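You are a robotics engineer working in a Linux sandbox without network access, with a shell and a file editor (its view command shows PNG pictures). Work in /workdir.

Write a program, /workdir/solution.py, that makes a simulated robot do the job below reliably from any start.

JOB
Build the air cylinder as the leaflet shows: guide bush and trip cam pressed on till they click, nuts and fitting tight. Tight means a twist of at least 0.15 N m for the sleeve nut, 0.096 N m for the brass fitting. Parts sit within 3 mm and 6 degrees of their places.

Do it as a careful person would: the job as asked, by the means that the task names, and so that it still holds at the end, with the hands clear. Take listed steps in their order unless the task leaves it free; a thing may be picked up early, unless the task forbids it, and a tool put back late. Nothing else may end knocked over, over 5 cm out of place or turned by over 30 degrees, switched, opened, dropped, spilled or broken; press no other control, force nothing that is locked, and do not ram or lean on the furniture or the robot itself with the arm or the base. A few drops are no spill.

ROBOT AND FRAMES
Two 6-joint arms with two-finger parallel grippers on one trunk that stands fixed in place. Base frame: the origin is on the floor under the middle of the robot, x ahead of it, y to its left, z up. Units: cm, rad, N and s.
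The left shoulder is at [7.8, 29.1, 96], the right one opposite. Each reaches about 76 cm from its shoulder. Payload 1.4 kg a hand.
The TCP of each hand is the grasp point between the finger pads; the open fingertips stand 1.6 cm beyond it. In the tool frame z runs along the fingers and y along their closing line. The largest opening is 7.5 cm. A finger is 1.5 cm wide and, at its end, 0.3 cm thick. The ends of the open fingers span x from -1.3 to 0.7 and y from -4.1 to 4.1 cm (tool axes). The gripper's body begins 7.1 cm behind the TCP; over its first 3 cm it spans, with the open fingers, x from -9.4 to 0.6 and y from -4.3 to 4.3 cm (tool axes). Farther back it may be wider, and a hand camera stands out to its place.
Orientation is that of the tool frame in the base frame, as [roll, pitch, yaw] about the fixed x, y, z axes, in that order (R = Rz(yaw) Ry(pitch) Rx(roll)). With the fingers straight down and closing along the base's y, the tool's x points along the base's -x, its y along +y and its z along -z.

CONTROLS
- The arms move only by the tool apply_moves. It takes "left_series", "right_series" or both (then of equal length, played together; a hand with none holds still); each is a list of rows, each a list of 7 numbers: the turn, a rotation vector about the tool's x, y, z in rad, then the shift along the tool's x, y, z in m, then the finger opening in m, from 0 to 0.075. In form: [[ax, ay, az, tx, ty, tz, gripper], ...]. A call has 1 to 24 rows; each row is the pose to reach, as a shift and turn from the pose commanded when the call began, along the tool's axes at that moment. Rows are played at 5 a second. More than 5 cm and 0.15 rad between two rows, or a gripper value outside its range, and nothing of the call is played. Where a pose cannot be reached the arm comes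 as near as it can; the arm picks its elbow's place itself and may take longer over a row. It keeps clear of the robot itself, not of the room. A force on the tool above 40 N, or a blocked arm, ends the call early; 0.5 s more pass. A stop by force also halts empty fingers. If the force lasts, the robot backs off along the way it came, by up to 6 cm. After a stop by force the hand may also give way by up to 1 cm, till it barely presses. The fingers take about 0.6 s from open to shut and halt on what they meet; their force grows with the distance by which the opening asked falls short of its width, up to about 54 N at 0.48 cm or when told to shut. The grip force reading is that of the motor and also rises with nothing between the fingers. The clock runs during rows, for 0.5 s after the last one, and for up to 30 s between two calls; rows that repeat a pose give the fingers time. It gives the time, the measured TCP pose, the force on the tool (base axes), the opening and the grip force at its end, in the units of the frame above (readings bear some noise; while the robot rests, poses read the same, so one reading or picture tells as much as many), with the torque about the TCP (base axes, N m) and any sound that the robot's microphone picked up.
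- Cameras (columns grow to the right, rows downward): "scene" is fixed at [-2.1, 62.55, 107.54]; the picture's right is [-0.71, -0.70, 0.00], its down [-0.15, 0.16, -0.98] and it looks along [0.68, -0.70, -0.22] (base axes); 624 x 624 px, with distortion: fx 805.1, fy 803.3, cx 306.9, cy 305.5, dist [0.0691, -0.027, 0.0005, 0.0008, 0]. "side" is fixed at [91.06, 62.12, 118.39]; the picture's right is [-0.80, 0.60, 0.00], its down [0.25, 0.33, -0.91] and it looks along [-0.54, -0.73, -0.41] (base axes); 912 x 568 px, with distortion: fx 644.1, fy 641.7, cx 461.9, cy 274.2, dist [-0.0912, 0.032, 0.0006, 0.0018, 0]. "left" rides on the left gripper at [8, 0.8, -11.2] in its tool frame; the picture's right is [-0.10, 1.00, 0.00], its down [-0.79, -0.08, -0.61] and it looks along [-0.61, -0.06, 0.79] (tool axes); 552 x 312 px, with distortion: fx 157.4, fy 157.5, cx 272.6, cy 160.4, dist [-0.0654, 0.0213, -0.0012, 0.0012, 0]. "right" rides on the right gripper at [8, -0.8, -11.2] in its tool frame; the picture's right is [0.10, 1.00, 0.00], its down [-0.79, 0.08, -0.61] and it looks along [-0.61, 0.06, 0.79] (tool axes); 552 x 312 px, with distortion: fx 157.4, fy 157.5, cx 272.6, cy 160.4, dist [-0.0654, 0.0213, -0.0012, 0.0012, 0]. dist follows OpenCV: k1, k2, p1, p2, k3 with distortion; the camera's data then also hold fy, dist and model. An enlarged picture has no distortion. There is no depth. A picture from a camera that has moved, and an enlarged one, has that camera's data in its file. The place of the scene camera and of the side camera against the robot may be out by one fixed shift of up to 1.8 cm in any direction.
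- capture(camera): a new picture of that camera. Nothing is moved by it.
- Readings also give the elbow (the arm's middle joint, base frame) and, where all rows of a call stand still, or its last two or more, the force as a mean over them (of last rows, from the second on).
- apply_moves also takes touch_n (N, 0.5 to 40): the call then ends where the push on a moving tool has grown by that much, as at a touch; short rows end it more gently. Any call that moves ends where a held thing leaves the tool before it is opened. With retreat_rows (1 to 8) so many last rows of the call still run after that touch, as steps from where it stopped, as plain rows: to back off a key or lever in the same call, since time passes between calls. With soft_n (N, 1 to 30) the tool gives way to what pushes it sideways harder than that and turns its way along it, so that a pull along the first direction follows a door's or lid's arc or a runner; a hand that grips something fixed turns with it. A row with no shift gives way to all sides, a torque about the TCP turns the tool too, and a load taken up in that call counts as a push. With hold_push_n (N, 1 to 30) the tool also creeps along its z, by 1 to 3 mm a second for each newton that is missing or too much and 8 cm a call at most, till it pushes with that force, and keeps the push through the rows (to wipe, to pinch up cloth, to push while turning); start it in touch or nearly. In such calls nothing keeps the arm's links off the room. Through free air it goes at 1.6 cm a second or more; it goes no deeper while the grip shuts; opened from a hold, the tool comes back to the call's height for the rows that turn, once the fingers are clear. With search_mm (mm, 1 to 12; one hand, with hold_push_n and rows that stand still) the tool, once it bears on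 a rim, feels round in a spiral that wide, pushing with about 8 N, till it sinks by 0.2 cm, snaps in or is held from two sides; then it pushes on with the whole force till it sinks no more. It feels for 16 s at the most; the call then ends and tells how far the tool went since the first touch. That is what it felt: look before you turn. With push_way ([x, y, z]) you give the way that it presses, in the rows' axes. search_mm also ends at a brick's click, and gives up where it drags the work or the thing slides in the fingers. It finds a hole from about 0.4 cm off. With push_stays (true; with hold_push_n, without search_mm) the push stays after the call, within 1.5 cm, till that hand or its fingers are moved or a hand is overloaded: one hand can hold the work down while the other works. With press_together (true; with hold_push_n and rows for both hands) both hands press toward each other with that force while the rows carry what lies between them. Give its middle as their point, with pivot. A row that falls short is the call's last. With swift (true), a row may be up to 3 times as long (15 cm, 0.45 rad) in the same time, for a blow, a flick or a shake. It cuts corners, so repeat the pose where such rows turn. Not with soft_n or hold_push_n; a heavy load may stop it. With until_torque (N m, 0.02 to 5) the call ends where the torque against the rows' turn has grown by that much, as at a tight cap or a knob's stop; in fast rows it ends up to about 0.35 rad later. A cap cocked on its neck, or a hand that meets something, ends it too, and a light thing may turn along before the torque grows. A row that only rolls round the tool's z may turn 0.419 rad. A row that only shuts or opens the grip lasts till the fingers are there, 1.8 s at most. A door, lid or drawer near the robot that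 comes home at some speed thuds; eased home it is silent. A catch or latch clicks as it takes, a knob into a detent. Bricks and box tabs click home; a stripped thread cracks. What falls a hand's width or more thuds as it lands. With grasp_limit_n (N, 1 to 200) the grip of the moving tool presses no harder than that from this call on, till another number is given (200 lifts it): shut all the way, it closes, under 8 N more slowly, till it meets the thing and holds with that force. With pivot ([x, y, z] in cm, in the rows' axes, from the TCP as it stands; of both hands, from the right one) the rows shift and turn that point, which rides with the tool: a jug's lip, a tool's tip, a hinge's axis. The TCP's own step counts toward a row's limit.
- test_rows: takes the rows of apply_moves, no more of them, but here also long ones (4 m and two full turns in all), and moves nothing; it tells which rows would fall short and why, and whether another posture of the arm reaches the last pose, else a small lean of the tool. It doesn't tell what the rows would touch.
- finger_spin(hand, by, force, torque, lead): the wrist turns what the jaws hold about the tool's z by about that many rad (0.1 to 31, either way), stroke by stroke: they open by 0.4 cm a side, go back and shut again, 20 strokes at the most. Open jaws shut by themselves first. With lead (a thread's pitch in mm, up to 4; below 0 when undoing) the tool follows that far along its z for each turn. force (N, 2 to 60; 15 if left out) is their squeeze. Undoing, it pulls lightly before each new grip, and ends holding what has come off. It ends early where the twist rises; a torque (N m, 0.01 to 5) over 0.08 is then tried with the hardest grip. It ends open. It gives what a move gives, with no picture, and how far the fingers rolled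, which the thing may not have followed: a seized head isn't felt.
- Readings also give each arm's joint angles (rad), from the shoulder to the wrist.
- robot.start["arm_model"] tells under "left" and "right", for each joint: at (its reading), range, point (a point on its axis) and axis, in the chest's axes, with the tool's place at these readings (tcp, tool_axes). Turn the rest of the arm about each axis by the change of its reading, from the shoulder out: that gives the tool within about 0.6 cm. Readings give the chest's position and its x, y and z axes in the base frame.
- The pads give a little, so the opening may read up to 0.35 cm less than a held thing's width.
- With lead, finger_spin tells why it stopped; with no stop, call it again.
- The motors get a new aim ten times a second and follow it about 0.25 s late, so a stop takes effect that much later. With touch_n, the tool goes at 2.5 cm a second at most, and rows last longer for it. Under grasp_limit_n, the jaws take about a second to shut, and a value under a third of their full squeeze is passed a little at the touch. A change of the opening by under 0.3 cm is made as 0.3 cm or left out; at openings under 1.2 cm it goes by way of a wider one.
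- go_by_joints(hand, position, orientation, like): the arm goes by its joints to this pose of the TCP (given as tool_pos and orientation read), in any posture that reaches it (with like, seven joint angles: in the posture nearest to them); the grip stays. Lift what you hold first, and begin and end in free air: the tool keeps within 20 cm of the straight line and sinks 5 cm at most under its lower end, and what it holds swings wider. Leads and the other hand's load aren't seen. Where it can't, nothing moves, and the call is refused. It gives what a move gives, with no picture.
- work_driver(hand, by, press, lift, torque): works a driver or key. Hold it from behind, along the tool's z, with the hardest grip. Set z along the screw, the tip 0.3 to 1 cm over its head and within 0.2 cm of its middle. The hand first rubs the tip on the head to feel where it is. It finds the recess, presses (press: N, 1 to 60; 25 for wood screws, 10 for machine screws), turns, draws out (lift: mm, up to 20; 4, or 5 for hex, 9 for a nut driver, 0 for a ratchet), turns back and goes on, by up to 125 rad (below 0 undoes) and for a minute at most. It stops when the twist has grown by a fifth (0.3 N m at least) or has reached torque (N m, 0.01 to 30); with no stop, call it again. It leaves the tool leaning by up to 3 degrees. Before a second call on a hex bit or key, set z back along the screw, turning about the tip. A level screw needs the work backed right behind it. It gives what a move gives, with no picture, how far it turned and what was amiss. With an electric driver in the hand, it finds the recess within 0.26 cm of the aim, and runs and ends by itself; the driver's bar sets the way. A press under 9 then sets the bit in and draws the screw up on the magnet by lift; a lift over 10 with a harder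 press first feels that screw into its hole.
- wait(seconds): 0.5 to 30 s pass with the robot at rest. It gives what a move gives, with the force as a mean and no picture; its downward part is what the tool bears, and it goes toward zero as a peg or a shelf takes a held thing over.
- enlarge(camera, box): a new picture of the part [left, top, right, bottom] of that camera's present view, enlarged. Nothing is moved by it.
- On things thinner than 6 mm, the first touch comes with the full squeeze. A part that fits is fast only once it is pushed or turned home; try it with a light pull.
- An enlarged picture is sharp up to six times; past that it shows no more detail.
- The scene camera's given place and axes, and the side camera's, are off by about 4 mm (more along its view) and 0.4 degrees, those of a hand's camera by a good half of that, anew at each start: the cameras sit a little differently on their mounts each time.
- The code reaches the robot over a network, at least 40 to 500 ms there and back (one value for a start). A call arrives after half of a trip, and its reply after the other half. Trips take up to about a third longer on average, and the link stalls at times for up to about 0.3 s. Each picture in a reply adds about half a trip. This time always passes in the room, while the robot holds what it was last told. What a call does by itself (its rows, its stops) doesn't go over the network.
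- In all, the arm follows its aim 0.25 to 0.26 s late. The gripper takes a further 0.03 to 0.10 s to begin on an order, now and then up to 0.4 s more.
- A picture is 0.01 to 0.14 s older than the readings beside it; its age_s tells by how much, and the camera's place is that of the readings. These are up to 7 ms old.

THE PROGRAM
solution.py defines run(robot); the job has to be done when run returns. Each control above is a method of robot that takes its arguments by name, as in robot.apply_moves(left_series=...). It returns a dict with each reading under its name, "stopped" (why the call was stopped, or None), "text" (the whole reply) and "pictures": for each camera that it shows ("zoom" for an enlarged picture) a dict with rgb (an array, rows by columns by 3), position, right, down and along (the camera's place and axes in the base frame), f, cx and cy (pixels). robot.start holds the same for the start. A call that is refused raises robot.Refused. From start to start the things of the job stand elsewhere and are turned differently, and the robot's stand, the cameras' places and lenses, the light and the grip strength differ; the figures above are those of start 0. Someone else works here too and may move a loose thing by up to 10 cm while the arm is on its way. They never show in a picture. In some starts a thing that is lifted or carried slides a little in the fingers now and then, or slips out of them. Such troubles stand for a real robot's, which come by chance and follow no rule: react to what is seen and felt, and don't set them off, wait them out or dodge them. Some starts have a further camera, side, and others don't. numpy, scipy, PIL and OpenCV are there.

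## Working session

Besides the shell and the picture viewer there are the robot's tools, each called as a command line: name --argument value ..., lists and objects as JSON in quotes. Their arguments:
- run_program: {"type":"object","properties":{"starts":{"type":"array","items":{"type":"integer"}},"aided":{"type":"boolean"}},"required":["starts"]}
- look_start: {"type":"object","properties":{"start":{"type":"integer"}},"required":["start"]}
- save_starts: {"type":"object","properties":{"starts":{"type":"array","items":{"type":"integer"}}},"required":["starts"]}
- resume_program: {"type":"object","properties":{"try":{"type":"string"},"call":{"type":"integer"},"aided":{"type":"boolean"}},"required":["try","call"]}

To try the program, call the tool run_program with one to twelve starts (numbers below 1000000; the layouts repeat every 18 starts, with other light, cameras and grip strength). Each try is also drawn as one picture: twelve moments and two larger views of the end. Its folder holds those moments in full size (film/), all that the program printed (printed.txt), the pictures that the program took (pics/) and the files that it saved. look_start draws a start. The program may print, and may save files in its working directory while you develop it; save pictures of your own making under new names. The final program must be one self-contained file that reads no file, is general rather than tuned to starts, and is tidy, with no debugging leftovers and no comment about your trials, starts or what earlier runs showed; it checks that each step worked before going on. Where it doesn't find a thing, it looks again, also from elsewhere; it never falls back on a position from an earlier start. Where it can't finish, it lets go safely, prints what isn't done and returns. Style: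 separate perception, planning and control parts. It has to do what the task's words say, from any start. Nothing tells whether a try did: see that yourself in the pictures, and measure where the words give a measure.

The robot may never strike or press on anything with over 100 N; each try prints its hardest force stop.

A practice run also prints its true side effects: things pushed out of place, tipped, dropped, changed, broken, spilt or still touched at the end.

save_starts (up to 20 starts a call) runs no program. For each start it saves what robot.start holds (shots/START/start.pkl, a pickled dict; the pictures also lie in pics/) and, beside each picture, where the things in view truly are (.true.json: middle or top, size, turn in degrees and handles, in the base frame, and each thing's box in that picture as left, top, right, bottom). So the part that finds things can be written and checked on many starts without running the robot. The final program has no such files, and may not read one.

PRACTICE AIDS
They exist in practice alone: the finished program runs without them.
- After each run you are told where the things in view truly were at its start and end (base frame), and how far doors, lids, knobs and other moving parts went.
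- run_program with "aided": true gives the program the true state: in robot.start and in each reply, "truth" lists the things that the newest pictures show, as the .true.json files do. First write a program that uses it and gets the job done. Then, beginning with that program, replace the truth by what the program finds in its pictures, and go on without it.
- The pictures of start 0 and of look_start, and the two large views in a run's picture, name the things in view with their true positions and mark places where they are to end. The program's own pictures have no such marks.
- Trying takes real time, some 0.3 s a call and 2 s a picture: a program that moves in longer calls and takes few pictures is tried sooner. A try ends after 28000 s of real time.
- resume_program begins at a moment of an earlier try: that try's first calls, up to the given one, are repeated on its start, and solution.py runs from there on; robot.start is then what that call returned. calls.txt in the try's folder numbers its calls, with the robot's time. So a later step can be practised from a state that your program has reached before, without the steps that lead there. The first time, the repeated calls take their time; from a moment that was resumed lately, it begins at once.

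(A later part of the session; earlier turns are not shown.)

```bash
cd /workdir && cat src/30_vision.py src/35_fitting.py
```

```text
# =============================================================================================
# Perception: cameras, and the fit of a model's edges to pictures
# =============================================================================================

def camera_pose(picture):
    """The pose in the base frame that the robot gives for a picture's camera."""
    u, _, vt = np.linalg.svd(np.array([picture["right"], picture["down"], picture["along"]], float).T)
    return frame(picture["position"], u @ vt)


class View:
    """A picture, the pose of its camera, and the robot's bodies that may stand in its way."""

    def __init__(self, camera, picture, pose, blockers=()):
        self.camera, self.pose, self.blockers = camera, pose, list(blockers)
        self.rgb = np.ascontiguousarray(picture["rgb"][..., :3])
        self.focal = np.array([picture["f"], picture.get("fy", picture["f"])], float)
        self.centre = np.array([picture["cx"], picture["cy"]], float) - 0.5
        self.distortion = np.array(picture.get("dist", np.zeros(5)), float)
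        self.size = np.array(self.rgb.shape[1::-1])
        self.tone = 16 * np.sqrt(self.rgb.astype(np.float32) + 4)

    @property
    def eye(self):
        return self.pose[:3, 3]

    def project(self, points):
        """Pixels of points; what is behind the camera or far to its side lands outside the picture."""
        local = (np.asarray(points, float) - self.eye) @ self.pose[:3, :3]
        depth = np.maximum(local[..., 2], 1e-3)
        x, y = local[..., 0] / depth, local[..., 1] / depth
        if self.distortion.any():
            k1, k2, p1, p2, k3 = self.distortion
            r2 = np.minimum(x * x + y * y, 1.6 * np.sum((self.size / 2 / self.focal) ** 2))
            radial = 1 + r2 * (k1 + r2 * (k2 + r2 * k3))
            x, y = np.clip(x, -9, 9), np.clip(y, -9, 9)
            x, y = (x * radial + 2 * p1 * x * y + p2 * (r2 + 2 * x * x),
                    y * radial + 2 * p2 * x * y + p1 * (r2 + 2 * y * y))
        pixels = np.stack([x, y], -1) * self.focal + self.centre
        return np.where(local[..., 2:] > 0.5, np.clip(pixels, -9e3, 9e3), -9e3)

    def rays(self, pixels):
        """Directions in which pixels look."""
        flat = (np.asarray(pixels, float).reshape(-1, 1, 2) - self.centre) / self.focal
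        if self.distortion.any():
            flat = cv2.undistortPoints(flat, np.eye(3), self.distortion)
        return unit(np.c_[flat[:, 0], np.ones(len(flat))] @ self.pose[:3, :3].T)

    def shows(self, pixels, border=0):
        return ((pixels >= border) & (pixels <= self.size - 1 - border)).all(-1)

    def scale_at(self, point):
        """Pixels per cm at a point."""
        return self.focal[0] / max(3.0, (point - self.eye) @ self.pose[:3, 2])


def sample(image, pixels):
    """Bilinear samples of an image at a 2-D array of pixels."""
    pixels = np.asarray(pixels, np.float32)
    return cv2.remap(image, pixels[..., 0], pixels[..., 1], cv2.INTER_LINEAR, borderMode=cv2.BORDER_REPLICATE)


def visible_edges(view, shape, pose, occluders, spacing):
    """Points and tangents of those edges of a body that the view shows."""
    eye = transform(inverse(pose), view.eye)
    local, tangents = shape.edge_points(eye, spacing)
    points = transform(pose, local)
    keep = np.flatnonzero(view.shows(view.project(points), 3))
    keep = keep[~hidden_by([(shape, pose), *occluders], points[keep], view.eye)]
    keep = keep[~hidden_by(view.blockers, points[keep], view.eye, -0.06)]
    return points[keep], tangents[keep] @ pose[:3, :3].T


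class Marks:
    """What a picture shows across the expected edges of a model.

    For each model point: the offsets (pixels along the edge's normal) and strengths of the
    clearest steps or white lines near it, and how its own offset changes as the point moves.
    """

    CANDIDATES, STEP = 4, 0.5

    def __init__(self, view, points, tangents, reach, line_width=None, weight=1.0):
        pixels = view.project(points)
        along = unit(view.project(points + 0.01 * tangents) - pixels)
        across = along[:, ::-1] * [-1, 1]
        slopes = [((view.project(points + 0.01 * axis) - pixels) * across).sum(1) / 0.01 for axis in np.eye(3)]
        self.points, self.slopes, self.reach, self.weight = points, np.stack(slopes, 1), reach, weight
        blur = 0.8 if line_width is None else float(np.clip(0.35 * line_width, 0.8, 3.0))
        offsets = np.arange(-reach - 3 * blur, reach + 3 * blur + 0.01, self.STEP)
        grid = pixels[:, None] + across[:, None] * offsets[None, :, None]
        profiles = sum(sample(view.tone, grid + slide * along[:, None]) for slide in (-1.3, 0, 1.3)) / 3
        if line_width is None:
            slope = gaussian_filter1d(profiles, blur / self.STEP, axis=1, order=1) / self.STEP
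            response = np.sqrt((slope ** 2).mean(2))
        else:
            bend = gaussian_filter1d(profiles[..., 0], blur / self.STEP, axis=1, order=2)
            response = -bend * (blur / self.STEP) ** 2
        left, middle, right = response[:, :-2], response[:, 1:-1], response[:, 2:]
        peaks = np.where((middle > left) & (middle >= right) & (np.abs(offsets[1:-1]) <= reach)
                         & view.shows(grid[:, 1:-1], 2), np.maximum(middle, 0), 0)
        places = offsets[1:-1] + self.STEP * 0.5 * (left - right) / np.minimum(left - 2 * middle + right, -1e-6)
        best = np.argsort(-peaks, axis=1)[:, :self.CANDIDATES]
        heights = np.take_along_axis(peaks, best, 1)
        self.offsets = np.clip(np.take_along_axis(places, best, 1), -2 * reach, 2 * reach)
        self.strengths = heights ** 2 / (heights ** 2 + 3.0 ** 2 + (0.3 * heights[:, :1]) ** 2)

    def jacobian(self, about):
        """Change of the offsets as the points shift and turn about a place."""
        return np.c_[self.slopes, np.cross(self.points - about, self.slopes)]


class Fit:
    """A fitted pose, its covariance, and how many of the expected edge points were found."""

    def __init__(self, pose, covariance, expected, found):
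        self.pose, self.covariance, self.expected, self.found = pose, covariance, expected, found
        self.share = found / max(expected, 1)

    def spread_at(self, point):
        """Standard deviation of a point that rides with the pose, in its worst direction."""
        lever = np.c_[np.eye(3), -cross_matrix(point - self.pose[:3, 3])]
        return float(np.sqrt(np.linalg.eigvalsh(lever @ self.covariance @ lever.T)[-1]))


def stiffness(shift, turn, axes=None):
    """Information matrix of a pose known to within these spreads along and about the given axes."""
    axes = np.kron(np.eye(2), np.eye(3) if axes is None else axes)
    return axes @ np.diag(1 / np.r_[np.ones(3) * shift, np.ones(3) * turn] ** 2) @ axes.T


def align(pose, find_marks, tolerances, prior_information, prior=None, sign=1):
    """Moves a pose until the model's edges lie on those of the pictures.

    find_marks(pose, tolerance) gives the Marks for a pose. With sign -1 the pose is that of the
    camera and the model stands still.
    """
    prior = pose if prior is None else prior
    information, expected, found = prior_information, 0, 0.0
    for tolerance in tolerances:
        marks = find_marks(pose, tolerance)
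        if not marks:
            break
        jacobian = sign * np.vstack([m.jacobian(pose[:3, 3]) for m in marks])
        offsets, strengths = np.vstack([m.offsets for m in marks]), np.vstack([m.strengths for m in marks])
        reach = np.concatenate([np.full(len(m.points), m.reach) for m in marks])
        trust = np.concatenate([np.full(len(m.points), m.weight) for m in marks])
        pull = prior_information @ difference(prior, pose)
        motion = np.zeros(6)
        for share in (0.6, 0.6, 0.45, 0.45, 0.33, 0.33, 0.25, 0.25):
            width = np.maximum(share * reach, 0.7)
            match = strengths * np.exp(-0.5 * ((offsets - (jacobian @ motion)[:, None]) / width[:, None]) ** 2)
            total = match.sum(1)
            target = (match * offsets).sum(1) / (total + 1e-9)
            weight = trust * total / (total + 0.25) / (1.0 + width ** 2)
            information = prior_information + jacobian.T @ (jacobian * weight[:, None])
            motion = np.linalg.solve(information, pull + jacobian.T @ (weight * target))
        pose = moved(pose, motion)
        expected, found = float(trust.sum()), float(trust @ match.max(1))
    return Fit(pose, np.linalg.inv(information), expected, found)


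def body_marks(view, shape, pose, occluders, tolerance, weight=1.0, line_width=None, pixel_spacing=4):
    """Marks of one body in one view, as a list; tolerance is how far off it may be, in cm."""
    scale = view.scale_at(pose[:3, 3])
    points, tangents = visible_edges(view, shape, pose, occluders, np.clip(pixel_spacing / scale, 0.06, 0.6))
    if len(points) < 4:
        return []
    scale = view.scale_at(np.median(points, 0))
    return [Marks(view, points, tangents, float(np.clip(tolerance * scale, 1.6, 24)),
                  line_width and line_width * scale, weight)]


def fit_camera(views, pose, prior_information, tolerances, landmarks=(), carried=(), occluders=()):
    """Finds the pose of the camera that took the views.

    landmarks are further bodies of known pose, occluders only hide things, and carried bodies
    (posed in the camera's frame) ride with the camera.
    """
    standing = list(views[0].blockers)

    def set_pose(candidate):
        for view in views:
            view.pose, view.blockers = candidate, standing + [(shape, candidate @ place) for shape, place in carried]

    def find_marks(candidate, tolerance):
        set_pose(candidate)
        fixed, marks = [(FIXTURE, np.eye(4)), *landmarks], []
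        for view in views:
            marks += body_marks(view, PATTERN, np.eye(4), [*fixed, *occluders], tolerance, 1.0, PRINT_WIDTH)
            if tolerance > 0.25:
                marks += body_marks(view, MAT, np.eye(4), [*fixed, *occluders], tolerance, 0.5)
            for body in fixed:
                marks += body_marks(view, *body, [b for b in [*fixed, *occluders] if b is not body], tolerance, 0.5)
        return marks

    fit = align(pose, find_marks, tolerances, prior_information, sign=-1)
    for view in views:
        view.blockers = standing
    return fit


def fit_mount(pictures, openings, mount):
    """Finds the pose of a hand's camera in the tool frame from its pictures of the fingers."""
    def find_marks(candidate, tolerance):
        return [marks for picture, opening in zip(pictures, openings) for finger in finger_bodies(np.eye(4), opening)
                for marks in body_marks(View("hand", picture, candidate), *finger, [], tolerance)]

    fits = [align(moved(mount, np.r_[mount[:3, :3] @ shift, 0, 0, 0]), find_marks, (0.5, 0.35, 0.2, 0.1, 0.05, 0.05),
                  stiffness((0.2, 0.2, 0.35), 0.004, mount[:3, :3]), mount, -1)
            for shift in ((0, 0, 0), (0.3, 0, 0), (-0.3, 0, 0), (0, 0.3, 0), (0, -0.3, 0))]
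    return max(fits, key=lambda fit: fit.share)


def mat_likeness(view):
    """A blurred picture of how green each pixel is, from 0 to 1."""
    red, green, blue = np.log(cv2.GaussianBlur(view.rgb.astype(np.float32), (0, 0), 1.0) + 8).transpose(2, 0, 1)
    greenness = np.minimum((green - red) / 0.25, (green - blue) / 0.06)
    return cv2.GaussianBlur(np.clip(greenness - 0.3, 0, 1).astype(np.float32), (0, 0), 1.5)


def find_kit(views):
    """Roughly where the kit frame's origin is, from views posed in the base frame."""
    xs, ys = np.meshgrid(np.arange(0.0, 100), np.arange(-60.0, 60), indexing="ij")
    around_x, around_y = np.meshgrid(np.arange(-25, 26), np.arange(-33, 34), indexing="ij")
    on_mat = (around_x >= MAT_X[0]) & (around_x <= MAT_X[1]) & (around_y >= MAT_Y[0]) & (around_y <= MAT_Y[1])
    votes = np.where(on_mat, 1, -1.5).astype(np.float32)
    likenesses, best = [mat_likeness(view) for view in views], (-np.inf, None)
    for z in np.arange(62.0, 88):
        pixels = [view.project(np.stack([xs, ys, np.full(xs.shape, z)], -1)) for view in views]
        seen = np.array([sample(likeness, at) * view.shows(at) for view, likeness, at in zip(views, likenesses, pixels)])
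        scores = cv2.filter2D(seen.sum(0) ** 1.5, -1, votes, borderType=cv2.BORDER_CONSTANT)
        at = np.unravel_index(scores.argmax(), scores.shape)
        if scores[at] > best[0]:
            best = scores[at], np.array([xs[at], ys[at], z])
    return best[1]


def aim_at_mat(view, span):
    """Turns the view's camera by up to span about each axis so that the mat's outline is matched."""
    xs, ys = np.meshgrid(np.arange(MAT_X[0] - 3.2, MAT_X[1] + 4, 1.6), np.arange(MAT_Y[0] - 3.2, MAT_Y[1] + 4, 1.6))
    points = np.c_[xs.ravel(), ys.ravel(), np.zeros(xs.size)] + [0.5, 0.5, 0]
    on_mat = MAT.hulls[0].distance(points - [0, 0, 0.4]) < 0
    on_plate = (np.abs(points[:, 0]) < 4.7) & (np.abs(points[:, 1]) < 9.1)
    votes = np.where(on_mat & ~on_plate, 1.0, -1.5)
    points[on_plate, 2] = 1.4
    likeness, best = mat_likeness(view), view.pose
    for step, count in ((span / 5, 5), (span / 15, 2)):
        steps = np.arange(-count, count + 1) * step
        poses, scores = [best @ frame(axes=rotation(turn)) for turn in itertools.product(steps, repeat=3)], []
        for view.pose in poses:
            pixels = view.project(points)
            scores.append((sample(likeness, pixels[None])[0] * view.shows(pixels)) @ votes)
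        best = poses[int(np.argmax(scores))]
    return best


# =============================================================================================
# Perception: the parts
# =============================================================================================

def views_of(views, point, radius, occluders):
    """Of each group of views from one place the one that shows a ball best, the sharpest first.

    Their blockers are all the bodies that may hide some of the ball.
    """
    best = {}
    for view in views:
        scale, pixel = view.scale_at(point), view.project(point)
        margin = min(pixel.min(), (view.size - 1 - pixel).min()) / scale
        merit = scale * np.clip(0.5 + 0.5 * margin / radius, 0, 1) ** 2
        if margin > -0.3 * radius and merit > best.get(tuple(view.eye), (0, None))[0]:
            best[tuple(view.eye)] = merit, copy.copy(view)
    for _, view in best.values():
        view.blockers = [(shape, pose) for shape, pose in [*view.blockers, *occluders]
                         if shape.hulls_between(*transform(inverse(pose), [view.eye, point]), radius + 1)]
    return [view for _, view in sorted(best.values(), key=lambda entry: -entry[0])]


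def fit_part(shape, pose, views, tolerances, information, prior=None, pixel_spacing=4):
    """Fits a part's edges to the views. information is that of the prior pose, or else of pose."""
    def find_marks(candidate, tolerance):
        return [marks for view in views
                for marks in body_marks(view, shape, candidate, [], tolerance, pixel_spacing=pixel_spacing)]

    return align(pose, find_marks, tolerances, information, prior)
```

```bash
cd /workdir && cat src/37_finding.py src/38_room.py src/50_kinematics.py
```

```text
def mat_colour(views):
    """The logarithm of the mat's colour in views of one camera, or None where they show little of it."""
    xs, ys = np.meshgrid(np.arange(*MAT_X) + 0.5, np.arange(*MAT_Y) + 0.5)
    points, colours = np.c_[xs.ravel(), ys.ravel(), np.zeros(xs.size)], []
    for view in views:
        pixels = view.project(points)
        colours.append(sample(view.rgb, pixels[None])[0][view.shows(pixels)].astype(float))
    colours = np.log(np.vstack(colours) + 6)
    colours = colours[(colours[:, 1] - colours[:, 0] > 0.15) & (colours[:, 1] - colours[:, 2] > -0.02)]
    return np.median(colours, 0) if len(colours) > 20 else None


def tint_of(colours, reference):
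    """Redness, blueness and brightness of colours against a reference."""
    red, green, blue = np.moveaxis(np.log(colours.astype(np.float32) + 6) - reference.astype(np.float32), -1, 0)
    return np.stack([red - green, blue - green, green], -1)


class ColourVolume:
    """For a grid of places over the table: how well the views agree that they have a part's colour."""

    STEP = 0.45

    def __init__(self, views, low, high, solids):
        self.low, self.shape = np.array(low, float), np.ceil(np.subtract(high, low) / self.STEP).astype(int)
        points = self.low + np.indices(self.shape).reshape(3, -1).T * self.STEP
        self.open = points[:, 2] > floor_under(points) + 0.1
        self.points, self.groups = points, []
        self.fill(solids)
        references = {camera: mat_colour([view for view in views if view.camera == camera])
                      for camera in {view.camera for view in views}}
        for eye in {tuple(view.eye) for view in views if references[view.camera] is not None}:
            group = sorted((view for view in views if tuple(view.eye) == eye), key=lambda view: view.focal[0])
            colours, seen = np.zeros((len(points), 3), np.uint8), np.zeros(len(points), bool)
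            for view in group:
                pixels = view.project(points)
                shown = np.flatnonzero(view.shows(pixels))
                column, row = (pixels[shown] + 0.5).astype(int).T
                colours[shown], seen[shown] = cv2.blur(view.rgb, (3, 3))[row, column] if view.focal[0] > 300 else view.rgb[row, column], True
            self.groups.append((group[0], tint_of(colours, references[group[0].camera]), seen))

    def fill(self, bodies, margin=0.15):
        """Rules out the places within bodies."""
        for shape, pose in bodies:
            for hull in shape.hulls:
                corners = transform(pose, hull.corners)
                first = np.clip((corners.min(0) - margin - self.low) // self.STEP, 0, self.shape).astype(int)
                last = np.clip((corners.max(0) + margin - self.low) // self.STEP + 1, 0, self.shape).astype(int)
                near = np.arange(len(self.open)).reshape(self.shape)[tuple(map(slice, first, last))].ravel()
                self.open[near[hull.distance(transform(inverse(pose), self.points[near])) < margin]] = False

    def agreement(self, kind, bodies):
        """For each place the share of the views that see a part's colour there, squared; and as much
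        for those places alone whose colour the bodies behind them cannot account for."""
        matches = np.array([seen & ((tints >= kind.tint[:, 0]) & (tints <= kind.tint[:, 1])).all(1)
                            for _, tints, seen in self.groups])
        likely = np.flatnonzero(self.open & (matches.sum(0) >= max(2, len(matches) // 3)))
        agreement, witnesses = np.zeros((2, len(self.points)), np.float32)
        clear = np.array([seen[likely] for _, _, seen in self.groups])
        for shown, (view, _, _) in zip(clear, self.groups):
            shown[shown] = ~hidden_by([*view.blockers, *bodies], self.points[likely[shown]], view.eye)
        agreement[likely] = ((matches[:, likely] & clear).sum(0) / (clear.sum(0) + 0.6)) ** 2
        for match, (view, _, _) in zip(matches, self.groups):
            which = np.flatnonzero(match & (agreement > 0.25))
            behind = view.eye + (self.points[which] - view.eye) * view.eye[2] / (view.eye[2] - self.points[which, 2:])
            witnesses[which] += not kind.grey or (
                ~hidden_by([*view.blockers, *bodies], behind, view.eye, -0.3) & (TABLE.distance(behind - Z_AXIS) < 0))
        return agreement.reshape(self.shape), agreement * (witnesses >= 2)

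    def look_up(self, values, points):
        cells = ((points - self.low) / self.STEP + 0.5).astype(np.int32)
        inside = ((cells >= 0) & (cells < self.shape)).all(-1)
        return np.where(inside, values.take(cells @ np.array(values.strides, np.int32) // values.itemsize, mode="clip"), 0)


def floor_under(points):
    """Height of the table, the mat or the base plate under points."""
    x, y = points[..., 0], points[..., 1]
    on_mat = (x > MAT_X[0]) & (x < MAT_X[1]) & (np.abs(y) < MAT_Y[1])
    return np.where((np.abs(x) < PLATE[0]) & (np.abs(y) < PLATE[1]), PLATE[2], np.where(on_mat, 0, TABLE_Z))


def height_over_floor(kind, pose):
    points = placed(pose, kind.clouds)[0][0][:3].T
    return float((points[:, 2] - floor_under(points)).min())


class PartFinder:
    """Finds loose parts: by their colour where they may be, and by their edges how they lie."""

    LEAST_MERIT, SURE_MERIT = 0.6, 0.85

    def __init__(self, views, low, high, bodies):
        self.views, self.bodies, self.random = views, list(bodies), np.random.default_rng(0)
        self.volume = ColourVolume(views, low, high, bodies)

    def take(self, kind, pose):
        """Sets a part down as known."""
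        self.bodies.append((kind.shape, pose))
        self.volume.fill(self.bodies[-1:], 0.35)

    def find(self, kind, count=1):
        """The poses of up to so many parts of a kind."""
        (agreement, seeds), found, poses = self.volume.agreement(kind, self.bodies), [], []
        proposals = self.propose(kind, agreement, seeds) if seeds.any() else []
        proposals = [pose for pose, score in proposals if score > 0.4 * proposals[0][1]]
        while proposals and len(found) < count + 6 and sum(merit > self.SURE_MERIT for _, merit in found) < count:
            near = [norm(transform(pose, kind.heart) - transform(proposals[0], kind.heart)) < 2.0 for pose in proposals]
            found.append(self.confirm(kind, agreement, list(itertools.compress(proposals, near))))
            proposals = [pose for pose, done in zip(proposals, near) if not done]
        self.log = [(round(float(m), 2), p[:3, 3].round(1).tolist(), p[:3, 2].round(1).tolist()) for p, m in found]
        for pose, merit in sorted(found, key=lambda entry: -entry[1]):
            if merit > self.LEAST_MERIT and len(poses) < count and all(norm(pose[:3, 3] - p[:3, 3]) > 1.5 for p in poses):
                poses.append(pose)
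                self.take(kind, pose)
        return poses

    def filling(self, kind, agreement, places, axes):
        """How much more of its colour there is within a part than round it, for many poses."""
        inner, outer = (self.volume.look_up(agreement, places[:, None] + probes @ axes.transpose(0, 2, 1)).mean(1)
                        for probes in (kind.core, kind.shell))
        return inner - outer

    def propose(self, kind, agreement, seeds):
        """Poses on the table in which a part would fill a patch of its colour, with their scores."""
        random, feet = self.random, kind.corners[::1 + len(kind.corners) // 40]

        def rate(places, axes):
            lowest = places[:, None] + feet @ axes.transpose(0, 2, 1)
            places = places + Z_AXIS * (floor_under(lowest) - lowest[..., 2]).max(1)[:, None]
            return places, self.filling(kind, agreement, places, axes)

        weights, count, tries = seeds.astype(float) ** 2, int(4000 * kind.radius), 12
        tilts = np.where(random.random(count) < 0.6, random.choice(kind.rests, count), np.arccos(random.uniform(-1, 1, count)))
        axes = Rotation.from_euler("ZYZ", np.c_[random.uniform(0, 7, count), tilts, random.uniform(0, 7, count)]).as_matrix()
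        places, scores = rate(self.volume.points[random.choice(len(weights), count, p=weights / weights.sum())]
                              - np.einsum("nij,nj->ni", axes, random.choice(kind.core, count)), axes)
        best = distinct(kind, places, axes, scores, 150)
        places, axes, scores = places[best], axes[best], scores[best]
        for spread in (0.5, 0.5, 0.35, 0.25, 0.15) if best else ():
            turns = random.normal(size=(len(places) * tries, 3)) * spread * (0.6 / kind.radius if kind.radius > 3 else 0)
            new_axes = Rotation.from_rotvec(turns).as_matrix() @ axes.repeat(tries, 0)
            new_places, new_scores = rate(places.repeat(tries, 0) + random.normal(size=turns.shape) * spread, new_axes)
            pick = new_scores.reshape(-1, tries).argmax(1) + np.arange(len(places)) * tries
            better = new_scores[pick] > scores
            for old, new in ((places, new_places), (axes, new_axes), (scores, new_scores)):
                old[better] = new[pick][better]
        return [(frame(places[i], axes[i]), scores[i]) for i in distinct(kind, places, axes, scores, 120)]

    def confirm(self, kind, agreement, poses):
        """The best pose that a fit from about these poses leads to, and its merit."""
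        def merit(fit):
            filling = self.filling(kind, agreement, fit.pose[None, :3, 3], fit.pose[None, :3, :3])[0]
            return (fit.share / kind.clarity * min(1, fit.expected / 60) * np.clip(filling / 0.3, 0, 1) ** 0.5
                    * (1 - 0.4 * np.clip((abs(height_over_floor(kind, fit.pose)) - 0.1) / 0.5, 0, 1)))

        def rough(start):
            heart = frame(kind.heart)
            start = fit_part(kind.bulk, start @ heart, views[:5], (0.7, 0.45, 0.25), loose, pixel_spacing=6)
            if kind.heart.any():
                return fit_part(kind.shape, start.pose @ inverse(heart), views[:5], (1.0, 0.5, 0.25), loose, pixel_spacing=8)
            return start

        def polish(starts):
            return max((fit_part(kind.shape, fit.pose, views, (0.3, 0.2, 0.12, 0.07), loose)
                        for fit in sorted(map(rough, starts), key=merit)[-2:]), key=merit)

        centre, loose = transform(poses[0], kind.heart), stiffness(0.6, 0.35)
        views = views_of(self.views, centre, kind.radius, self.bodies)
        resting = [rotation(Z_AXIS * azimuth) @ rotation(Y_AXIS * rest) for rest in kind.rests
                   for azimuth in (kind.SPINS[::3] if 0 < rest < np.pi else [0] if kind.round else kind.SPINS[:6])]
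        best = polish(poses[:5] + [frame(centre - axes @ kind.heart, axes) for axes in resting])
        for attempt in range(4):
            if merit(best) < 0.35 or (attempt > 0 and merit(best) > self.SURE_MERIT):
                break
            flips = [best.pose @ frame(2 * kind.heart + Z_AXIS * shift, rotation(X_AXIS * np.pi))
                     for shift in (-1, -0.5, 0, 0.5, 1)]
            nudges = [moved(best.pose, self.random.normal(size=6) * np.repeat([0.4, 0.7 / kind.radius], 3)) for _ in range(6)]
            nudges.append(shifted(best.pose, -Z_AXIS * height_over_floor(kind, best.pose)))
            best = max(best, polish(nudges if attempt else flips), key=merit)
        return best.pose, merit(best)


def distinct(kind, places, axes, scores, most):
    """Indices of the best poses, leaving out those much like a better one."""
    chosen, scores, hearts = [], scores.copy(), places + axes @ kind.heart
    while len(chosen) < most and scores.max(initial=0) > 0:
        best = int(np.argmax(scores))
        chosen.append(best)
        near = np.linalg.norm(hearts - hearts[best], axis=1) < 1.5
        likeness = axes[:, :, 2] @ axes[best, :, 2]
        scores[near] *= 0.93
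        scores[near & ((np.abs(likeness) if kind.reversible else likeness) > 0.87)] = 0
    return chosen


def fit_furniture(shape, guesses, views, occluders, information):
    """The pose of a large body, fitted to whole pictures from several first guesses."""
    def find_marks(pose, tolerance):
        return [marks for view in views for marks in body_marks(view, shape, pose, occluders, tolerance, pixel_spacing=12)]

    fits = sorted((align(guess, find_marks, (2.5, 1.5, 0.7), information) for guess in guesses), key=lambda fit: -fit.share)
    return max((align(fit.pose, find_marks, (1.5, 1.0, 0.6, 0.35, 0.2), information) for fit in fits[:4]),
               key=lambda fit: fit.share)


def find_room(views, kit_origin):
    """The tray, the leaflet and the robot's trunk as bodies."""
    views = [view for view in views if view.distortion.any()]
    on_table, fixture = stiffness((3, 3, 0.05), (0.002, 0.002, 0.1)), [(FIXTURE, np.eye(4))]
    trunk = fit_furniture(TRUNK, [frame((x, 0, z) - kit_origin) for x in (-2, 0, 2) for z in (-1.5, 1.5)], views, [],
                          stiffness(2, 0.001))
    tray = fit_furniture(TRAY, [frame((3, MAT_Y[1] + gap, 0)) for gap in (2.5, 4.5, 6.5)], views, [], on_table)
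    leaflet = fit_furniture(LEAFLET, [frame((MAT_X[1] + gap, y, 0), rotation(Z_AXIS * turn)) for gap in (3.5, 6, 8.5)
                                      for y in (-6, -3, 0, 3, 6) for turn in (-0.12, 0, 0.12)], views, fixture, on_table)
    note("room", *[(f.pose[:3, 3], round(f.share, 2), int(f.expected)) for f in (trunk, tray, leaflet)])
    return [(TRUNK, trunk.pose), (TRAY, tray.pose), (LEAFLET, leaflet.pose)]

# =============================================================================================
# Planning: the arms' kinematics
# =============================================================================================

class Chain:
    """Nominal kinematics of one arm in the base frame.

    Its six angles are azimuth, shoulder, elbow, wrist pitch, wrist yaw and roll; the last two are
    zero when the tool lies in the arm's plane with its x toward the robot.
    """

    def __init__(self, model, chest):
        foot, shoulder, _, elbow, wrist, on_yaw, on_roll = np.array(model["point"], float)
        at, axes = np.array(model["at"], float), np.array(model["axis"], float)
        radial = unit((shoulder - foot) * [1, 1, 0])
        self.base = chest + [foot[0], foot[1], shoulder[2]]
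        self.offset = (shoulder - foot) @ radial
        self.upper, self.fore = norm(elbow - shoulder), norm(wrist - elbow)
        self.crank = at[1] + at[3] - np.arctan2((wrist - elbow) @ radial, (wrist - elbow)[2])
        hub = on_roll + axes[6] * ((on_yaw - on_roll) @ axes[6])
        self.neck = norm(hub - wrist)
        self.tcp = np.array(model["tool_axes"], float) @ (np.array(model["tcp"], float) - hub)
        limits = np.array(model["range"], float)[[0, 1, 3, 4, 5, 6]]
        limits[0] = sorted(limits[0] * np.sign(axes[0][2]))
        limits[4] -= limits[4].mean()
        limits[2, 0] = self.crank + 0.2
        self.low, self.high = limits.T

    def links(self, angles):
        """A point on each joint's axis, these axes, and the tool's pose."""
        radial, lateral = heading(angles[0]), heading(angles[0] + np.pi / 2)
        leans = np.cumsum(angles[1:4]) - [0, self.crank, 0]
        ways = np.outer(np.sin(leans), radial) + np.outer(np.cos(leans), Z_AXIS)
        shoulder = self.base + self.offset * radial
        elbow, wrist, hub = shoulder + np.cumsum(ways * [[self.upper], [self.fore], [self.neck]], 0)
        inward = cross(lateral, ways[2])
        axes = np.array([inward, lateral, ways[2]]).T @ rotation(X_AXIS * angles[4]) @ rotation(Z_AXIS * angles[5])
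        return (np.array([self.base, shoulder, elbow, wrist, hub, hub]),
                np.array([Z_AXIS, lateral, lateral, lateral, inward, axes[:, 2]]), frame(hub + axes @ self.tcp, axes))

    def pose(self, angles):
        return self.links(angles)[2]

    def angles(self, poses):
        """The angles for one or many tool poses, whatever the limits; beyond reach the elbow's is negative."""
        x, y, z = poses[..., :3, 0], poses[..., :3, 1], poses[..., :3, 2]
        hub = poses[..., :3, 3] - poses[..., :3, :3] @ self.tcp - self.base
        azimuth = np.arctan2(hub[..., 1], hub[..., 0])
        cos, sin = np.cos(azimuth), np.sin(azimuth)
        pitch = np.arctan2(z[..., 0] * cos + z[..., 1] * sin, z[..., 2]) % (2 * np.pi)
        yaw = np.arcsin(np.clip(z[..., 0] * sin - z[..., 1] * cos, -1, 1))
        inward = np.stack([np.cos(pitch) * cos, np.cos(pitch) * sin, -np.sin(pitch)], -1)
        roll = np.arctan2(-(y * inward).sum(-1), (x * inward).sum(-1))
        out = np.hypot(hub[..., 0], hub[..., 1]) - self.offset - self.neck * np.sin(pitch)
        up = hub[..., 2] - self.neck * np.cos(pitch)
        cosine = (out * out + up * up - self.upper ** 2 - self.fore ** 2) / (2 * self.upper * self.fore)
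        bend = np.arccos(np.clip(cosine, -1, 1))
        shoulder = np.arctan2(out, up) - np.arctan2(self.fore * np.sin(bend), self.upper + self.fore * np.cos(bend))
        elbow = bend + self.crank
        return np.stack([azimuth, shoulder, np.where(cosine < 1, elbow, -cosine), pitch - shoulder - elbow, yaw, roll], -1)

    def leeway(self, angles):
        """How far the angles are from their limits."""
        return np.minimum(angles - self.low, self.high - angles).min(-1)


class Kinematics:
    """Where an arm's tool truly is in the kit frame, learnt from what the hand's camera sees.

    The errors are: an offset and a sag under the hand's weight for each joint, a shift and turn of
    the arm's base, and a shift and turn of the tool. What the last sighting leaves unexplained is
    kept as a local correction that fades with the distance from that posture.
    """

    SPREADS = np.r_[0.02, 0.02, 0.02, 0.07, 0.05, 0.04, 0, 2e-4, 2e-4, 1e-3, 1e-3, 1e-3,
                    2.5, 2.5, 1.5, 0.006, 0.012, 0.012, 0.1, 0.1, 0.1, 0.003, 0.003, 0.003]
    SLACK = np.diag(np.r_[[0.05] * 3, [0.002] * 3] ** 2)
    HAND_CENTRE, FADE = (-3.5, 0, -12), 0.6

    def __init__(self, chain, kit_origin):
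        self.chain, self.kit_origin = chain, kit_origin
        self.errors, self.covariance = np.zeros(24), np.diag(self.SPREADS ** 2)
        self.sightings = []
        self.local_angles, self.local_error = np.zeros(6), np.zeros(6)
        self._apply_errors()

    def _apply_errors(self):
        base = self.chain.base
        self.base = moved(frame(base - self.kit_origin), self.errors[12:18]) @ frame(-base)
        self.tool = moved(np.eye(4), self.errors[18:])

    def _levers(self, angles):
        points, axes, pose = self.chain.links(angles)
        arms = transform(pose, self.HAND_CENTRE) - points
        return axes[:, 1] * arms[:, 0] - axes[:, 0] * arms[:, 1]

    def _bias(self, angles):
        return self.errors[:6] + self.errors[6:12] * self._levers(angles)

    def _local(self, angles):
        return self.local_error * np.exp(-np.sum((angles - self.local_angles) ** 2) / self.FADE ** 2)

    def links(self, angles):
        """As Chain.links, for read angles, in the kit frame."""
        points, axes, pose = self.chain.links(angles + self._bias(angles))
        return transform(self.base, points), axes @ self.base[:3, :3].T, self.base @ pose @ self.tool

    def pose(self, angles):
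        return moved(self.links(angles)[2], self._local(angles))

    def rough_angles(self, poses):
        return self.chain.angles(inverse(self.base) @ poses @ inverse(self.tool)) - self.errors[:6]

    def angles(self, pose):
        """The angles to be read when the tool is truly at a pose."""
        angles = self.rough_angles(pose)
        for _ in range(2):
            angles = self.rough_angles(moved(pose, -self._local(angles))) + self.errors[:6] - self._bias(angles)
        return angles

    def leeway(self, angles):
        return np.minimum(self.chain.leeway(angles), self.chain.leeway(angles + self.errors[:6]) + 0.02)

    def _jacobian(self, angles):
        points, axes, pose = self.links(angles)
        joints = np.c_[np.cross(axes, pose[:3, 3] - points), axes].T
        base = np.eye(6)
        base[:3, 3:] = -cross_matrix(pose[:3, 3] - points[0])
        return pose, np.c_[joints, joints * self._levers(angles), base, np.kron(np.eye(2), pose[:3, :3])]

    def uncertainty(self, angles):
        jacobian = self._jacobian(angles)[1]
        return jacobian @ self.covariance @ jacobian.T + self.SLACK

    def learn(self, angles, pose, covariance):
        """Takes in that the tool was seen at a pose while the joints read these angles."""
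        others = [seen for seen in self.sightings if np.abs(seen[0] - angles).max() > 0.08]
        self.sightings = others[-50:] + [(angles, pose, np.linalg.inv(covariance + self.SLACK))]
        for _ in range(3 if len(self.sightings) < 4 else 1):
            information, pull = np.eye(24), -self.errors / np.maximum(self.SPREADS, 1e-9)
            for seen_angles, seen_pose, weight in self.sightings:
                expected, jacobian = self._jacobian(seen_angles)
                jacobian, miss = jacobian * self.SPREADS, difference(seen_pose, expected)
                weight = weight / max(1.0, np.sqrt(miss @ weight @ miss / 50)) if len(self.sightings) > 5 else weight
                information += jacobian.T @ weight @ jacobian
                pull += jacobian.T @ weight @ miss
            self.errors = self.errors + self.SPREADS * np.linalg.solve(information, pull)
            self.covariance = np.linalg.inv(information) * np.outer(self.SPREADS, self.SPREADS)
            self._apply_errors()
        self.local_angles, self.local_error = angles, difference(pose, self.links(angles)[2])


def tool_axes(azimuth, tilt):
    """Tool orientation with a level closing line, whose fingers lean by tilt from straight down toward azimuth."""
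    return rotation(Z_AXIS * azimuth) @ rotation(Y_AXIS * (np.pi - tilt))
```

```bash
cd /workdir && cat src/55_paths.py src/58_viewpoints.py src/60_grasps.py
```

```text
# =============================================================================================
# Planning: clearance and paths
# =============================================================================================

class Obstacles:
    """Bodies, given as (shape, pose), that a moving arm has to keep clear of."""

    def __init__(self, bodies):
        self.planes, boxes = [], []
        for shape, pose in bodies:
            for hull in shape.hulls:
                normals, corners = hull.normals @ pose[:3, :3].T, transform(pose, hull.corners)
                self.planes.append(np.c_[normals, hull.offsets - normals @ pose[:3, 3]].astype(np.float32))
                boxes.append((corners.min(0), corners.max(0)))
        self.low, self.high = np.array(boxes).transpose(1, 0, 2)

    def clearance(self, clouds, enough=2.0, hopeless=0.0):
        """The least gap to clouds of balls, each given as (4 x n centres, radius), up to enough."""
        for centres, radius in clouds:
            gaps = np.maximum(self.low - centres[:3].max(1), centres[:3].min(1) - self.high).max(1) - radius
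            for index in np.argsort(gaps):
                if gaps[index] >= enough or enough < hopeless:
                    break
                enough = min(enough, float((self.planes[index] @ centres).max(0).min()) - radius)
        return enough


class ArmBody:
    """The room that one arm takes up."""

    FINGER_CLOUDS = {side: [(cloud([p for p in finger.skin(0.3) if p[2] > -2.4]), 0.0),
                            (cloud([p for p in finger.skin(0.75) if p[2] < -2.2]), 0.2)]
                     for side, finger in FINGERS.items()}
    PALM_CLOUD = (cloud([p for p in PALM.skin(0.75) if p[2] > -10.9]), 0.2)
    MOTOR_CLOUD = (cloud([(-4.4, 0, z) for z in (-11, -13, -15, -17)]), 3.1)

    def __init__(self, kinematics, camera_offset):
        self.kinematics, self.camera_arm = kinematics, camera_arm_shape(camera_offset)
        self.palm_clouds = [self.PALM_CLOUD, (cloud(self.camera_arm.skin(0.75)), 0.35), self.MOTOR_CLOUD]

    def hand_clouds(self, pose, opening):
        fingers = [placed(pose @ frame((0, side * opening / 2, 0)), clouds) for side, clouds in self.FINGER_CLOUDS.items()]
        return [*itertools.chain(*zip(*fingers)), *placed(pose, self.palm_clouds)]

    @staticmethod
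    def limbs(points, axes):
        """Start, end and radius of the upper arm, the forearm, the neck and the wrist's motor."""
        return [(points[1], points[2], 4.2), (points[2], points[3], 3.6), (points[3], points[4] - 4 * axes[4], 3.6),
                (points[4] - 3 * axes[4], points[4] - 6.2 * axes[4], 3.6)]

    def clouds(self, angles, opening, load=(), pose=None):
        """The moving part of the arm; load holds clouds in the tool frame."""
        points, axes, rough_pose = self.kinematics.links(angles)
        pose = rough_pose if pose is None else pose
        limbs = np.vstack([np.linspace(start, end, int(norm(end - start) / 3) + 2)
                           for start, end, _ in self.limbs(points, axes)[1:]])
        return [*self.hand_clouds(pose, opening), *placed(pose, load), (cloud(limbs), 3.8)]

    def hand_bodies(self, pose, opening):
        return [*finger_bodies(pose, opening), (PALM, pose), (self.camera_arm, pose)]

    def limb_bodies(self, angles):
        shape = Shape()
        for limb in self.limbs(*self.kinematics.links(angles)[:2]):
            shape.add_limb(*limb)
        return [(shape, np.eye(4))]


class PathFinder:
    """Finds ways through joint space along which clearance(angles) stays over a margin."""

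    LEVERS = np.array([55, 55, 45, 26, 19, 14])

    def __init__(self, clearance, low, high):
        self.clearance, self.low, self.high = clearance, low, high
        self.random = np.random.default_rng(0)

    def length(self, a, b):
        return np.linalg.norm((b - a) * self.LEVERS, axis=-1)

    def reach(self, a, b, margin):
        """The share of the straight way from a to b that is free."""
        length, done, share = self.length(a, b) + 1e-6, 0.0, 0.0
        while True:
            gap = self.clearance(a + (b - a) * share)
            if gap < margin:
                return done
            if share == 1:
                return 1.0
            done, share = share, min(1.0, share + max(0.6, gap - 0.6 * margin) / length)

    def path(self, start, goal, margin):
        """Corners of a way from start to goal, or None."""
        ends = min(self.clearance(start), self.clearance(goal))
        for share in (1.0, 0.6):
            allowed = share * min(margin, 0.85 * ends) if ends > 0 else ends - 0.1
            corners = self._explore(start, goal, allowed)
            if corners is not None:
                return self._shorten(corners, allowed)
        return None

    def _explore(self, start, goal, margin):
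        if self.reach(start, goal, margin) == 1:
            return [start, goal]
        trees = [[[start]], [[goal]]]
        for attempt in range(250):
            spread = min(0.25 + 0.01 * attempt, 1.0)
            aim = start + (goal - start) * self.random.uniform() + self.random.normal(size=6) * spread - [0, 0.25, 0, 0, 0, 0]
            aim, ends = np.clip(aim, self.low, self.high), [None, None]
            for index in (attempt % 2, 1 - attempt % 2):
                branch = trees[index][int(np.argmin(self.length(np.array([b[-1] for b in trees[index]]), aim)))]
                share = self.reach(branch[-1], aim, margin)
                aim = branch[-1] + (aim - branch[-1]) * share
                ends[index] = branch + [aim]
                if share > 0:
                    trees[index].append(ends[index])
            if share == 1:
                return ends[0] + ends[1][-2::-1]
        return None

    def _shorten(self, corners, margin):
        for _ in range(3):
            points = [corners[0]] + [p for a, b in zip(corners, corners[1:]) for p in ((a + b) / 2, b)]
            corners, index = [points[-1]], len(points) - 1
            while index > 0:
                index = next(i for i in range(index) if i == index - 1 or self.reach(points[i], points[index], margin) == 1)
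                corners.append(points[index])
        return corners[::-1]


def leeway_cost(leeway):
    """Grows as a posture nears the joints' limits, and is endless at them."""
    return np.where(leeway > 0.05, 4 * np.maximum(0.25 - leeway, 0), np.inf)


def viewpoint(body, mount, target, distance, direction_cost, obstacles, occluders):
    """A free posture from which a hand's camera sees the target past its fingers, or None.

    direction_cost rates the directions from the camera to the target.
    """
    axes = np.array([tool_axes(azimuth, tilt) for azimuth in np.radians(np.arange(0, 360, 15))
                     for tilt in (-0.3, 0, 0.2, 0.4, 0.6, 0.9)])
    rays = unit([(x, y, 1) for x, y in ((0, -0.25), (0, -0.6), (-0.7, -0.6), (0.7, -0.6), (-0.7, -0.2), (0.7, -0.2))])
    stretches = np.array([0.85, 1.0, 1.2, 1.5])
    which, ray, stretch = np.indices((len(axes), len(rays), len(stretches))).reshape(3, -1)
    directions = np.einsum("nij,nj->ni", axes[which], rays[ray] @ mount[:3, :3].T)
    eyes = target - directions * distance * stretches[stretch, None]
    poses = np.tile(np.eye(4), (len(which), 1, 1))
    poses[:, :3, :3], poses[:, :3, 3] = axes[which], eyes - axes[which] @ mount[:3, 3]
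    angles = body.kinematics.rough_angles(poses)
    costs = (direction_cost(directions) + np.abs(np.log(stretches[stretch])) + 0.15 * np.abs(rays[ray, 0])
             + leeway_cost(body.kinematics.leeway(angles) - 0.03))
    for index in np.argsort(costs)[:np.isfinite(costs).sum()][:400]:
        if (obstacles.clearance(body.clouds(angles[index], FULL_OPENING), 3.1, 3.0) > 3.0
                and not hidden_by(occluders, target[None], eyes[index], -0.3)[0]):
            return angles[index]
    return None


def parking_angles(body, eyes, area):
    """A posture away from the work that hides little of the area from these places."""
    outward = np.sign(body.kinematics.chain.base[1])

    def cost(angles):
        bodies = body.hand_bodies(body.kinematics.pose(angles), FULL_OPENING) + body.limb_bodies(angles)
        return sum(hidden_by(bodies, area, eye).mean() for eye in eyes) + 0.05 * (abs(angles[0]) - angles[1])

    return min((np.array([outward * azimuth, shoulder, elbow, 1.2, 0, 0]) for azimuth in (0.2, 0.7, 1.3)
                for shoulder, elbow in ((-0.5, 1.9), (-0.8, 1.7), (-0.4, 1.1))), key=cost)


# =============================================================================================
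# Planning: grips, and the way of a part from where it lies to its place
# =============================================================================================

PAD = Hull(np.array([(x, y, z) for z, back, front, _, _ in FINGER_SECTIONS[:2] for x in (back, front) for y in (-9, 9)]))
PAD_POINTS = ((-0.05, 0, 1.15), (-0.35, 0, 0.7))
OUTERMOST = np.vstack([hull.corners for shape in (PALM, camera_arm_shape(0.8), camera_arm_shape(-0.8))
                       for hull in shape.hulls])
OUTERMOST = Hull(OUTERMOST).corners


@functools.cache
def grips_of(kind):
    """Poses of the tool in a part's frame, up to a spin about its axis, and how poorly each holds it."""
    low, high = kind.band
    line, needed = np.outer(np.linspace(low, high, 60), Z_AXIS), min(high - low, 1.2)
    levels = [level for index, level in enumerate(np.arange(high + 0.25, low - 0.3, -0.25))
              if min(high - level, level - low) < 0.8 or index % 5 == 0]
    part, poses, costs = Obstacles([(kind.shape, np.eye(4))]), [], []
    for lean, level, pad in itertools.product(np.radians(np.arange(-180, 180, 10)), levels, PAD_POINTS):
        axes = tool_axes(0, lean)
        pose = frame(Z_AXIS * level - axes @ pad, axes)
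        contact = (PAD.distance(transform(inverse(pose), line)) < -0.08).mean() * (high - low)
        if contact > min(0.5, 0.7 * needed) and part.clearance(placed(pose, [ArmBody.PALM_CLOUD]), 0.6) > 0.5:
            poses.append(pose)
            costs.append(1.5 * max(0, 1 - contact / needed) + 0.15 * (pad[2] > 1))
    return np.array(poses), np.array(costs)


def levelled(kind, pose):
    """The same pose of a round part, spun so that its y axis is level."""
    if not kind.round:
        return pose
    axis = pose[:3, 2]
    tilt, azimuth = np.arccos(np.clip(axis[2], -1, 1)), np.arctan2(axis[1], axis[0])
    return frame(pose[:3, 3], rotation(Z_AXIS * azimuth) @ rotation(Y_AXIS * tilt))


class Hold:
    """How an arm holds a part at a station: the part's pose, the tool's, the opening with which the
    hand comes and goes, and how far it rises straight up from there."""

    def __init__(self, station, arm, tool, opening, rise, cost):
        self.station, self.arm, self.tool, self.opening, self.rise, self.cost = station, arm, tool, opening, rise, cost

    @property
    def top(self):
        return shifted(self.tool, Z_AXIS * self.rise)


class Station:
    """A pose in which a part is taken up or let go, with the holds that the arms have on it there."""

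    FLOOR_GAP, LEAST_GAP, FREE_GAP = 0.17, 0.12, 1.5

    def __init__(self, kind, pose, arms, room, grips, least_rise=2.5, cost=0.0):
        self.kind, self.pose, self.arms, self.room, self.least_rise = kind, pose, arms, room, least_rise
        self.part = Obstacles([(kind.shape, pose)])
        spins = np.array([frame(axes=rotation(Z_AXIS * spin)) for spin in kind.spins])
        self.tools, self.holds = pose @ spins[None] @ grips[:, None], {}
        self.guesses = np.full((len(arms), *self.tools.shape[:2]), np.inf)
        half = kind.width / 2 + 0.5
        tips = [(x, side * (half + outer), z) for z, back, front, _, outer in FINGER_SECTIONS[:2] + FINGER_SECTIONS[-2:-1]
                for x in (back, front) for side in (-1, 1)]
        free = self.tools[..., 2, 2] < 0.3
        for points, gap in ((np.array(tips), self.FLOOR_GAP), (OUTERMOST, 0.7)):
            points = self.tools[free][:, None, :3, 3] + points @ self.tools[free][:, :3, :3].transpose(0, 2, 1)
            free[free] = (points[..., 2] - floor_under(points)).min(1) > gap
        for guesses, arm in zip(self.guesses, arms):
            leeway = [arm.kinematics.leeway(arm.kinematics.rough_angles(frame(Z_AXIS * rise) @ self.tools[free]))
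                      for rise in (0, least_rise + 0.5)]
            guesses[free] = cost + leeway_cost(np.minimum(*leeway) - 0.02) + 0.3 * (1 + self.tools[free][:, 2, 2])
        self.costs = self.guesses.min(2)

    def hold(self, arm_index, grip):
        """The best hold of one arm with one grip, or None. costs is exact for it from then on."""
        if (arm_index, grip) not in self.holds:
            guesses, best = self.guesses[arm_index, grip], None
            for spin in np.argsort(guesses):
                if guesses[spin] >= (best.cost - 0.1 if best else np.inf):
                    break
                hold = self.examine(self.arms[arm_index], self.tools[grip, spin], guesses[spin])
                best = hold if hold and (not best or hold.cost < best.cost) else best
            self.holds[arm_index, grip], self.costs[arm_index, grip] = best, best.cost if best else np.inf
        return self.holds[arm_index, grip]

    def examine(self, arm, tool, cost):
        gap = self.room.clearance(arm.body.hand_clouds(tool, self.kind.width), 0.7, self.LEAST_GAP)
        for play, penalty in ((0.7, 0), (0.35, 0.4)) if gap > self.LEAST_GAP else ():
            opening = min(self.kind.width + 2 * play, FULL_OPENING)
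            way = self.way_up(arm, tool, opening)
            if way:
                rise, least, last = way
                return Hold(self, arm, tool, opening, rise,
                            cost + penalty + 2.5 * (0.7 - min(gap, least)) + 1.5 * max(0, self.FREE_GAP - last))
        return None

    def way_up(self, arm, tool, opening):
        """How far the hand rises till it is free, the least gap on the way and the gap at its end; or None."""
        least, way = 0.7, None
        for rise in sorted({0, 1.2, 2.5, *(self.least_rise + np.array([0, 1.5, 3, 5, 7.5, 10, 13]))}):
            pose = shifted(tool, Z_AXIS * rise)
            angles = arm.kinematics.rough_angles(pose)
            if arm.kinematics.leeway(angles) < 0.06:
                break
            clouds = arm.body.clouds(angles, opening, pose=pose)
            gap, past_part = (body.clearance(clouds, self.FREE_GAP + 0.1, self.LEAST_GAP) for body in (self.room, self.part))
            if min(gap, past_part) < self.LEAST_GAP:
                break
            least = min(least, gap)
            if rise >= self.least_rise:
                load = placed(shifted(self.pose, Z_AXIS * rise), self.kind.clouds)
                last = min(gap, past_part + 0.4, self.room.clearance(load, self.FREE_GAP))
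                way = (rise, least, last) if not way or last > way[2] + 0.1 else way
                if last >= self.FREE_GAP:
                    break
        return way


def transfer(source, target, grip_costs):
    """The cheapest pair of holds with one arm and one grip at two stations, and its cost."""
    best = np.inf, None
    while True:
        totals = source.costs + target.costs + grip_costs
        choice = np.unravel_index(totals.argmin(), totals.shape)
        if totals[choice] >= best[0] - 0.15:
            return best
        holds = [target.hold(*choice)]
        holds = holds[0] and [source.hold(*choice), *holds]
        if holds and all(holds) and holds[0].cost + holds[1].cost + grip_costs[choice[1]] < best[0]:
            best = holds[0].cost + holds[1].cost + grip_costs[choice[1]], holds


class Carriage:
    """Plans how a part gets to its place, if need be by setting it down and taking it anew."""

    REGRIP_COST = 3.0

    def __init__(self, place, arms, bodies):
        self.place, self.kind, self.arms, self.room = place, place.kind, arms, Obstacles(bodies)

    def goals(self, arms, grips):
        drops = [drop for drop in (0, 0.3, 0.6, 0.9, 1.5, 2.2, 2.9, 3.6) if drop <= self.place.drop]
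        return [Station(self.kind, shifted(self.place.pose, Z_AXIS * drop), arms, self.room, grips,
                        max(2.5, self.place.depth + 1.5 - drop), 0.8 * drop) for drop in drops]

    def free_spots(self, count):
        """Places on the mat, well apart, with the most room round them."""
        xs, ys = np.meshgrid(np.arange(MAT_X[0] + 4, MAT_X[1] - 3, 1.5), np.arange(MAT_Y[0] + 4, MAT_Y[1] - 3, 1.5))
        spots, chosen = np.c_[xs.ravel(), ys.ravel(), np.zeros(xs.size)], []
        room = np.array([self.room.clearance([(cloud([spot + Z_AXIS * z for z in (0.6, 4, 8)]), 0)], 7.0) for spot in spots])
        while len(chosen) < count and room.max() > min(self.kind.radius, 4.0) + 1.2:
            chosen.append(spots[room.argmax()])
            room[np.linalg.norm(spots - chosen[-1], axis=1) < 9] = 0
        return chosen

    def rests(self, arms, grips):
        stations = []
        for spot, rest in itertools.product(self.free_spots(6), self.kind.rests):
            lying = 0 < rest < np.pi
            for azimuth in self.kind.SPINS[::2] if lying else [0] if self.kind.round else self.kind.SPINS[:6:2]:
                pose = frame(spot, rotation(Z_AXIS * azimuth) @ rotation(Y_AXIS * rest))
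                pose = shifted(pose, -Z_AXIS * height_over_floor(self.kind, pose))
                corners = transform(pose, self.kind.corners)
                footing = np.linalg.norm(corners[corners[:, 2] < 0.05] - spot, axis=1).max()
                if not floor_under(corners).any() and self.room.clearance(placed(pose, self.kind.clouds), 1.1) > 1:
                    stations.append(Station(self.kind, pose, arms, self.room, grips,
                                            cost=0.1 if lying else max(0.0, 0.3 * self.kind.height / footing - 0.7)))
        return stations

    def first_move(self, pose):
        """The holds with which to take the part from a pose and to set it down, and the cost of its whole way."""
        grips, grip_costs = grips_of(self.kind)
        flips = [np.eye(4), frame(axes=rotation(X_AXIS * np.pi))][:1 + self.kind.reversible]
        starts = [Station(self.kind, levelled(self.kind, pose @ flip), self.arms, self.room, grips) for flip in flips]
        goals = self.goals(self.arms, grips)
        cost, holds = self.search(starts, [], goals, grip_costs)
        if cost > self.REGRIP_COST + 1.5:
            cost, holds = self.search(starts, self.rests(self.arms, grips), goals, grip_costs)
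        return cost, holds

    def search(self, starts, rests, goals, grip_costs):
        """Shortest way through the stations; a step is examined only once it lies on the best way."""
        stations, steps = starts + rests + goals, {}
        first_goal, lengths = len(starts + rests), np.full((len(stations),) * 2, np.inf)
        while True:
            costs = np.array([station.costs for station in stations])
            for a in {0, len(starts) - 1} if steps else range(first_goal):
                lengths[a, len(starts):] = (costs[a] + costs[len(starts):] + grip_costs).min((1, 2)) + self.REGRIP_COST
            lengths[:first_goal, first_goal:] = (costs[:first_goal, None] + costs[first_goal:] + grip_costs).min((2, 3)) + self.REGRIP_COST
            for (a, b), (cost, _) in steps.items():
                lengths[a, b] = cost + self.REGRIP_COST
            totals, before, _ = dijkstra(lengths, indices=range(len(starts)), return_predecessors=True, min_only=True)
            way = [first_goal + int(totals[first_goal:].argmin())]
            if totals[way[0]] > 4 * self.REGRIP_COST + 15:
                return np.inf, None
            while before[way[0]] >= 0:
                way.insert(0, before[way[0]])
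            unknown = [step for step in zip(way, way[1:]) if step not in steps]
            if not unknown:
                self.log = [steps[step][1] for step in zip(way, way[1:])]
                return totals[way[-1]] - self.REGRIP_COST, steps[way[0], way[1]][1]
            a, b = unknown[0] if unknown[0][0] < len(starts) else unknown[-1]
            steps[a, b] = transfer(stations[a], stations[b], grip_costs)
```

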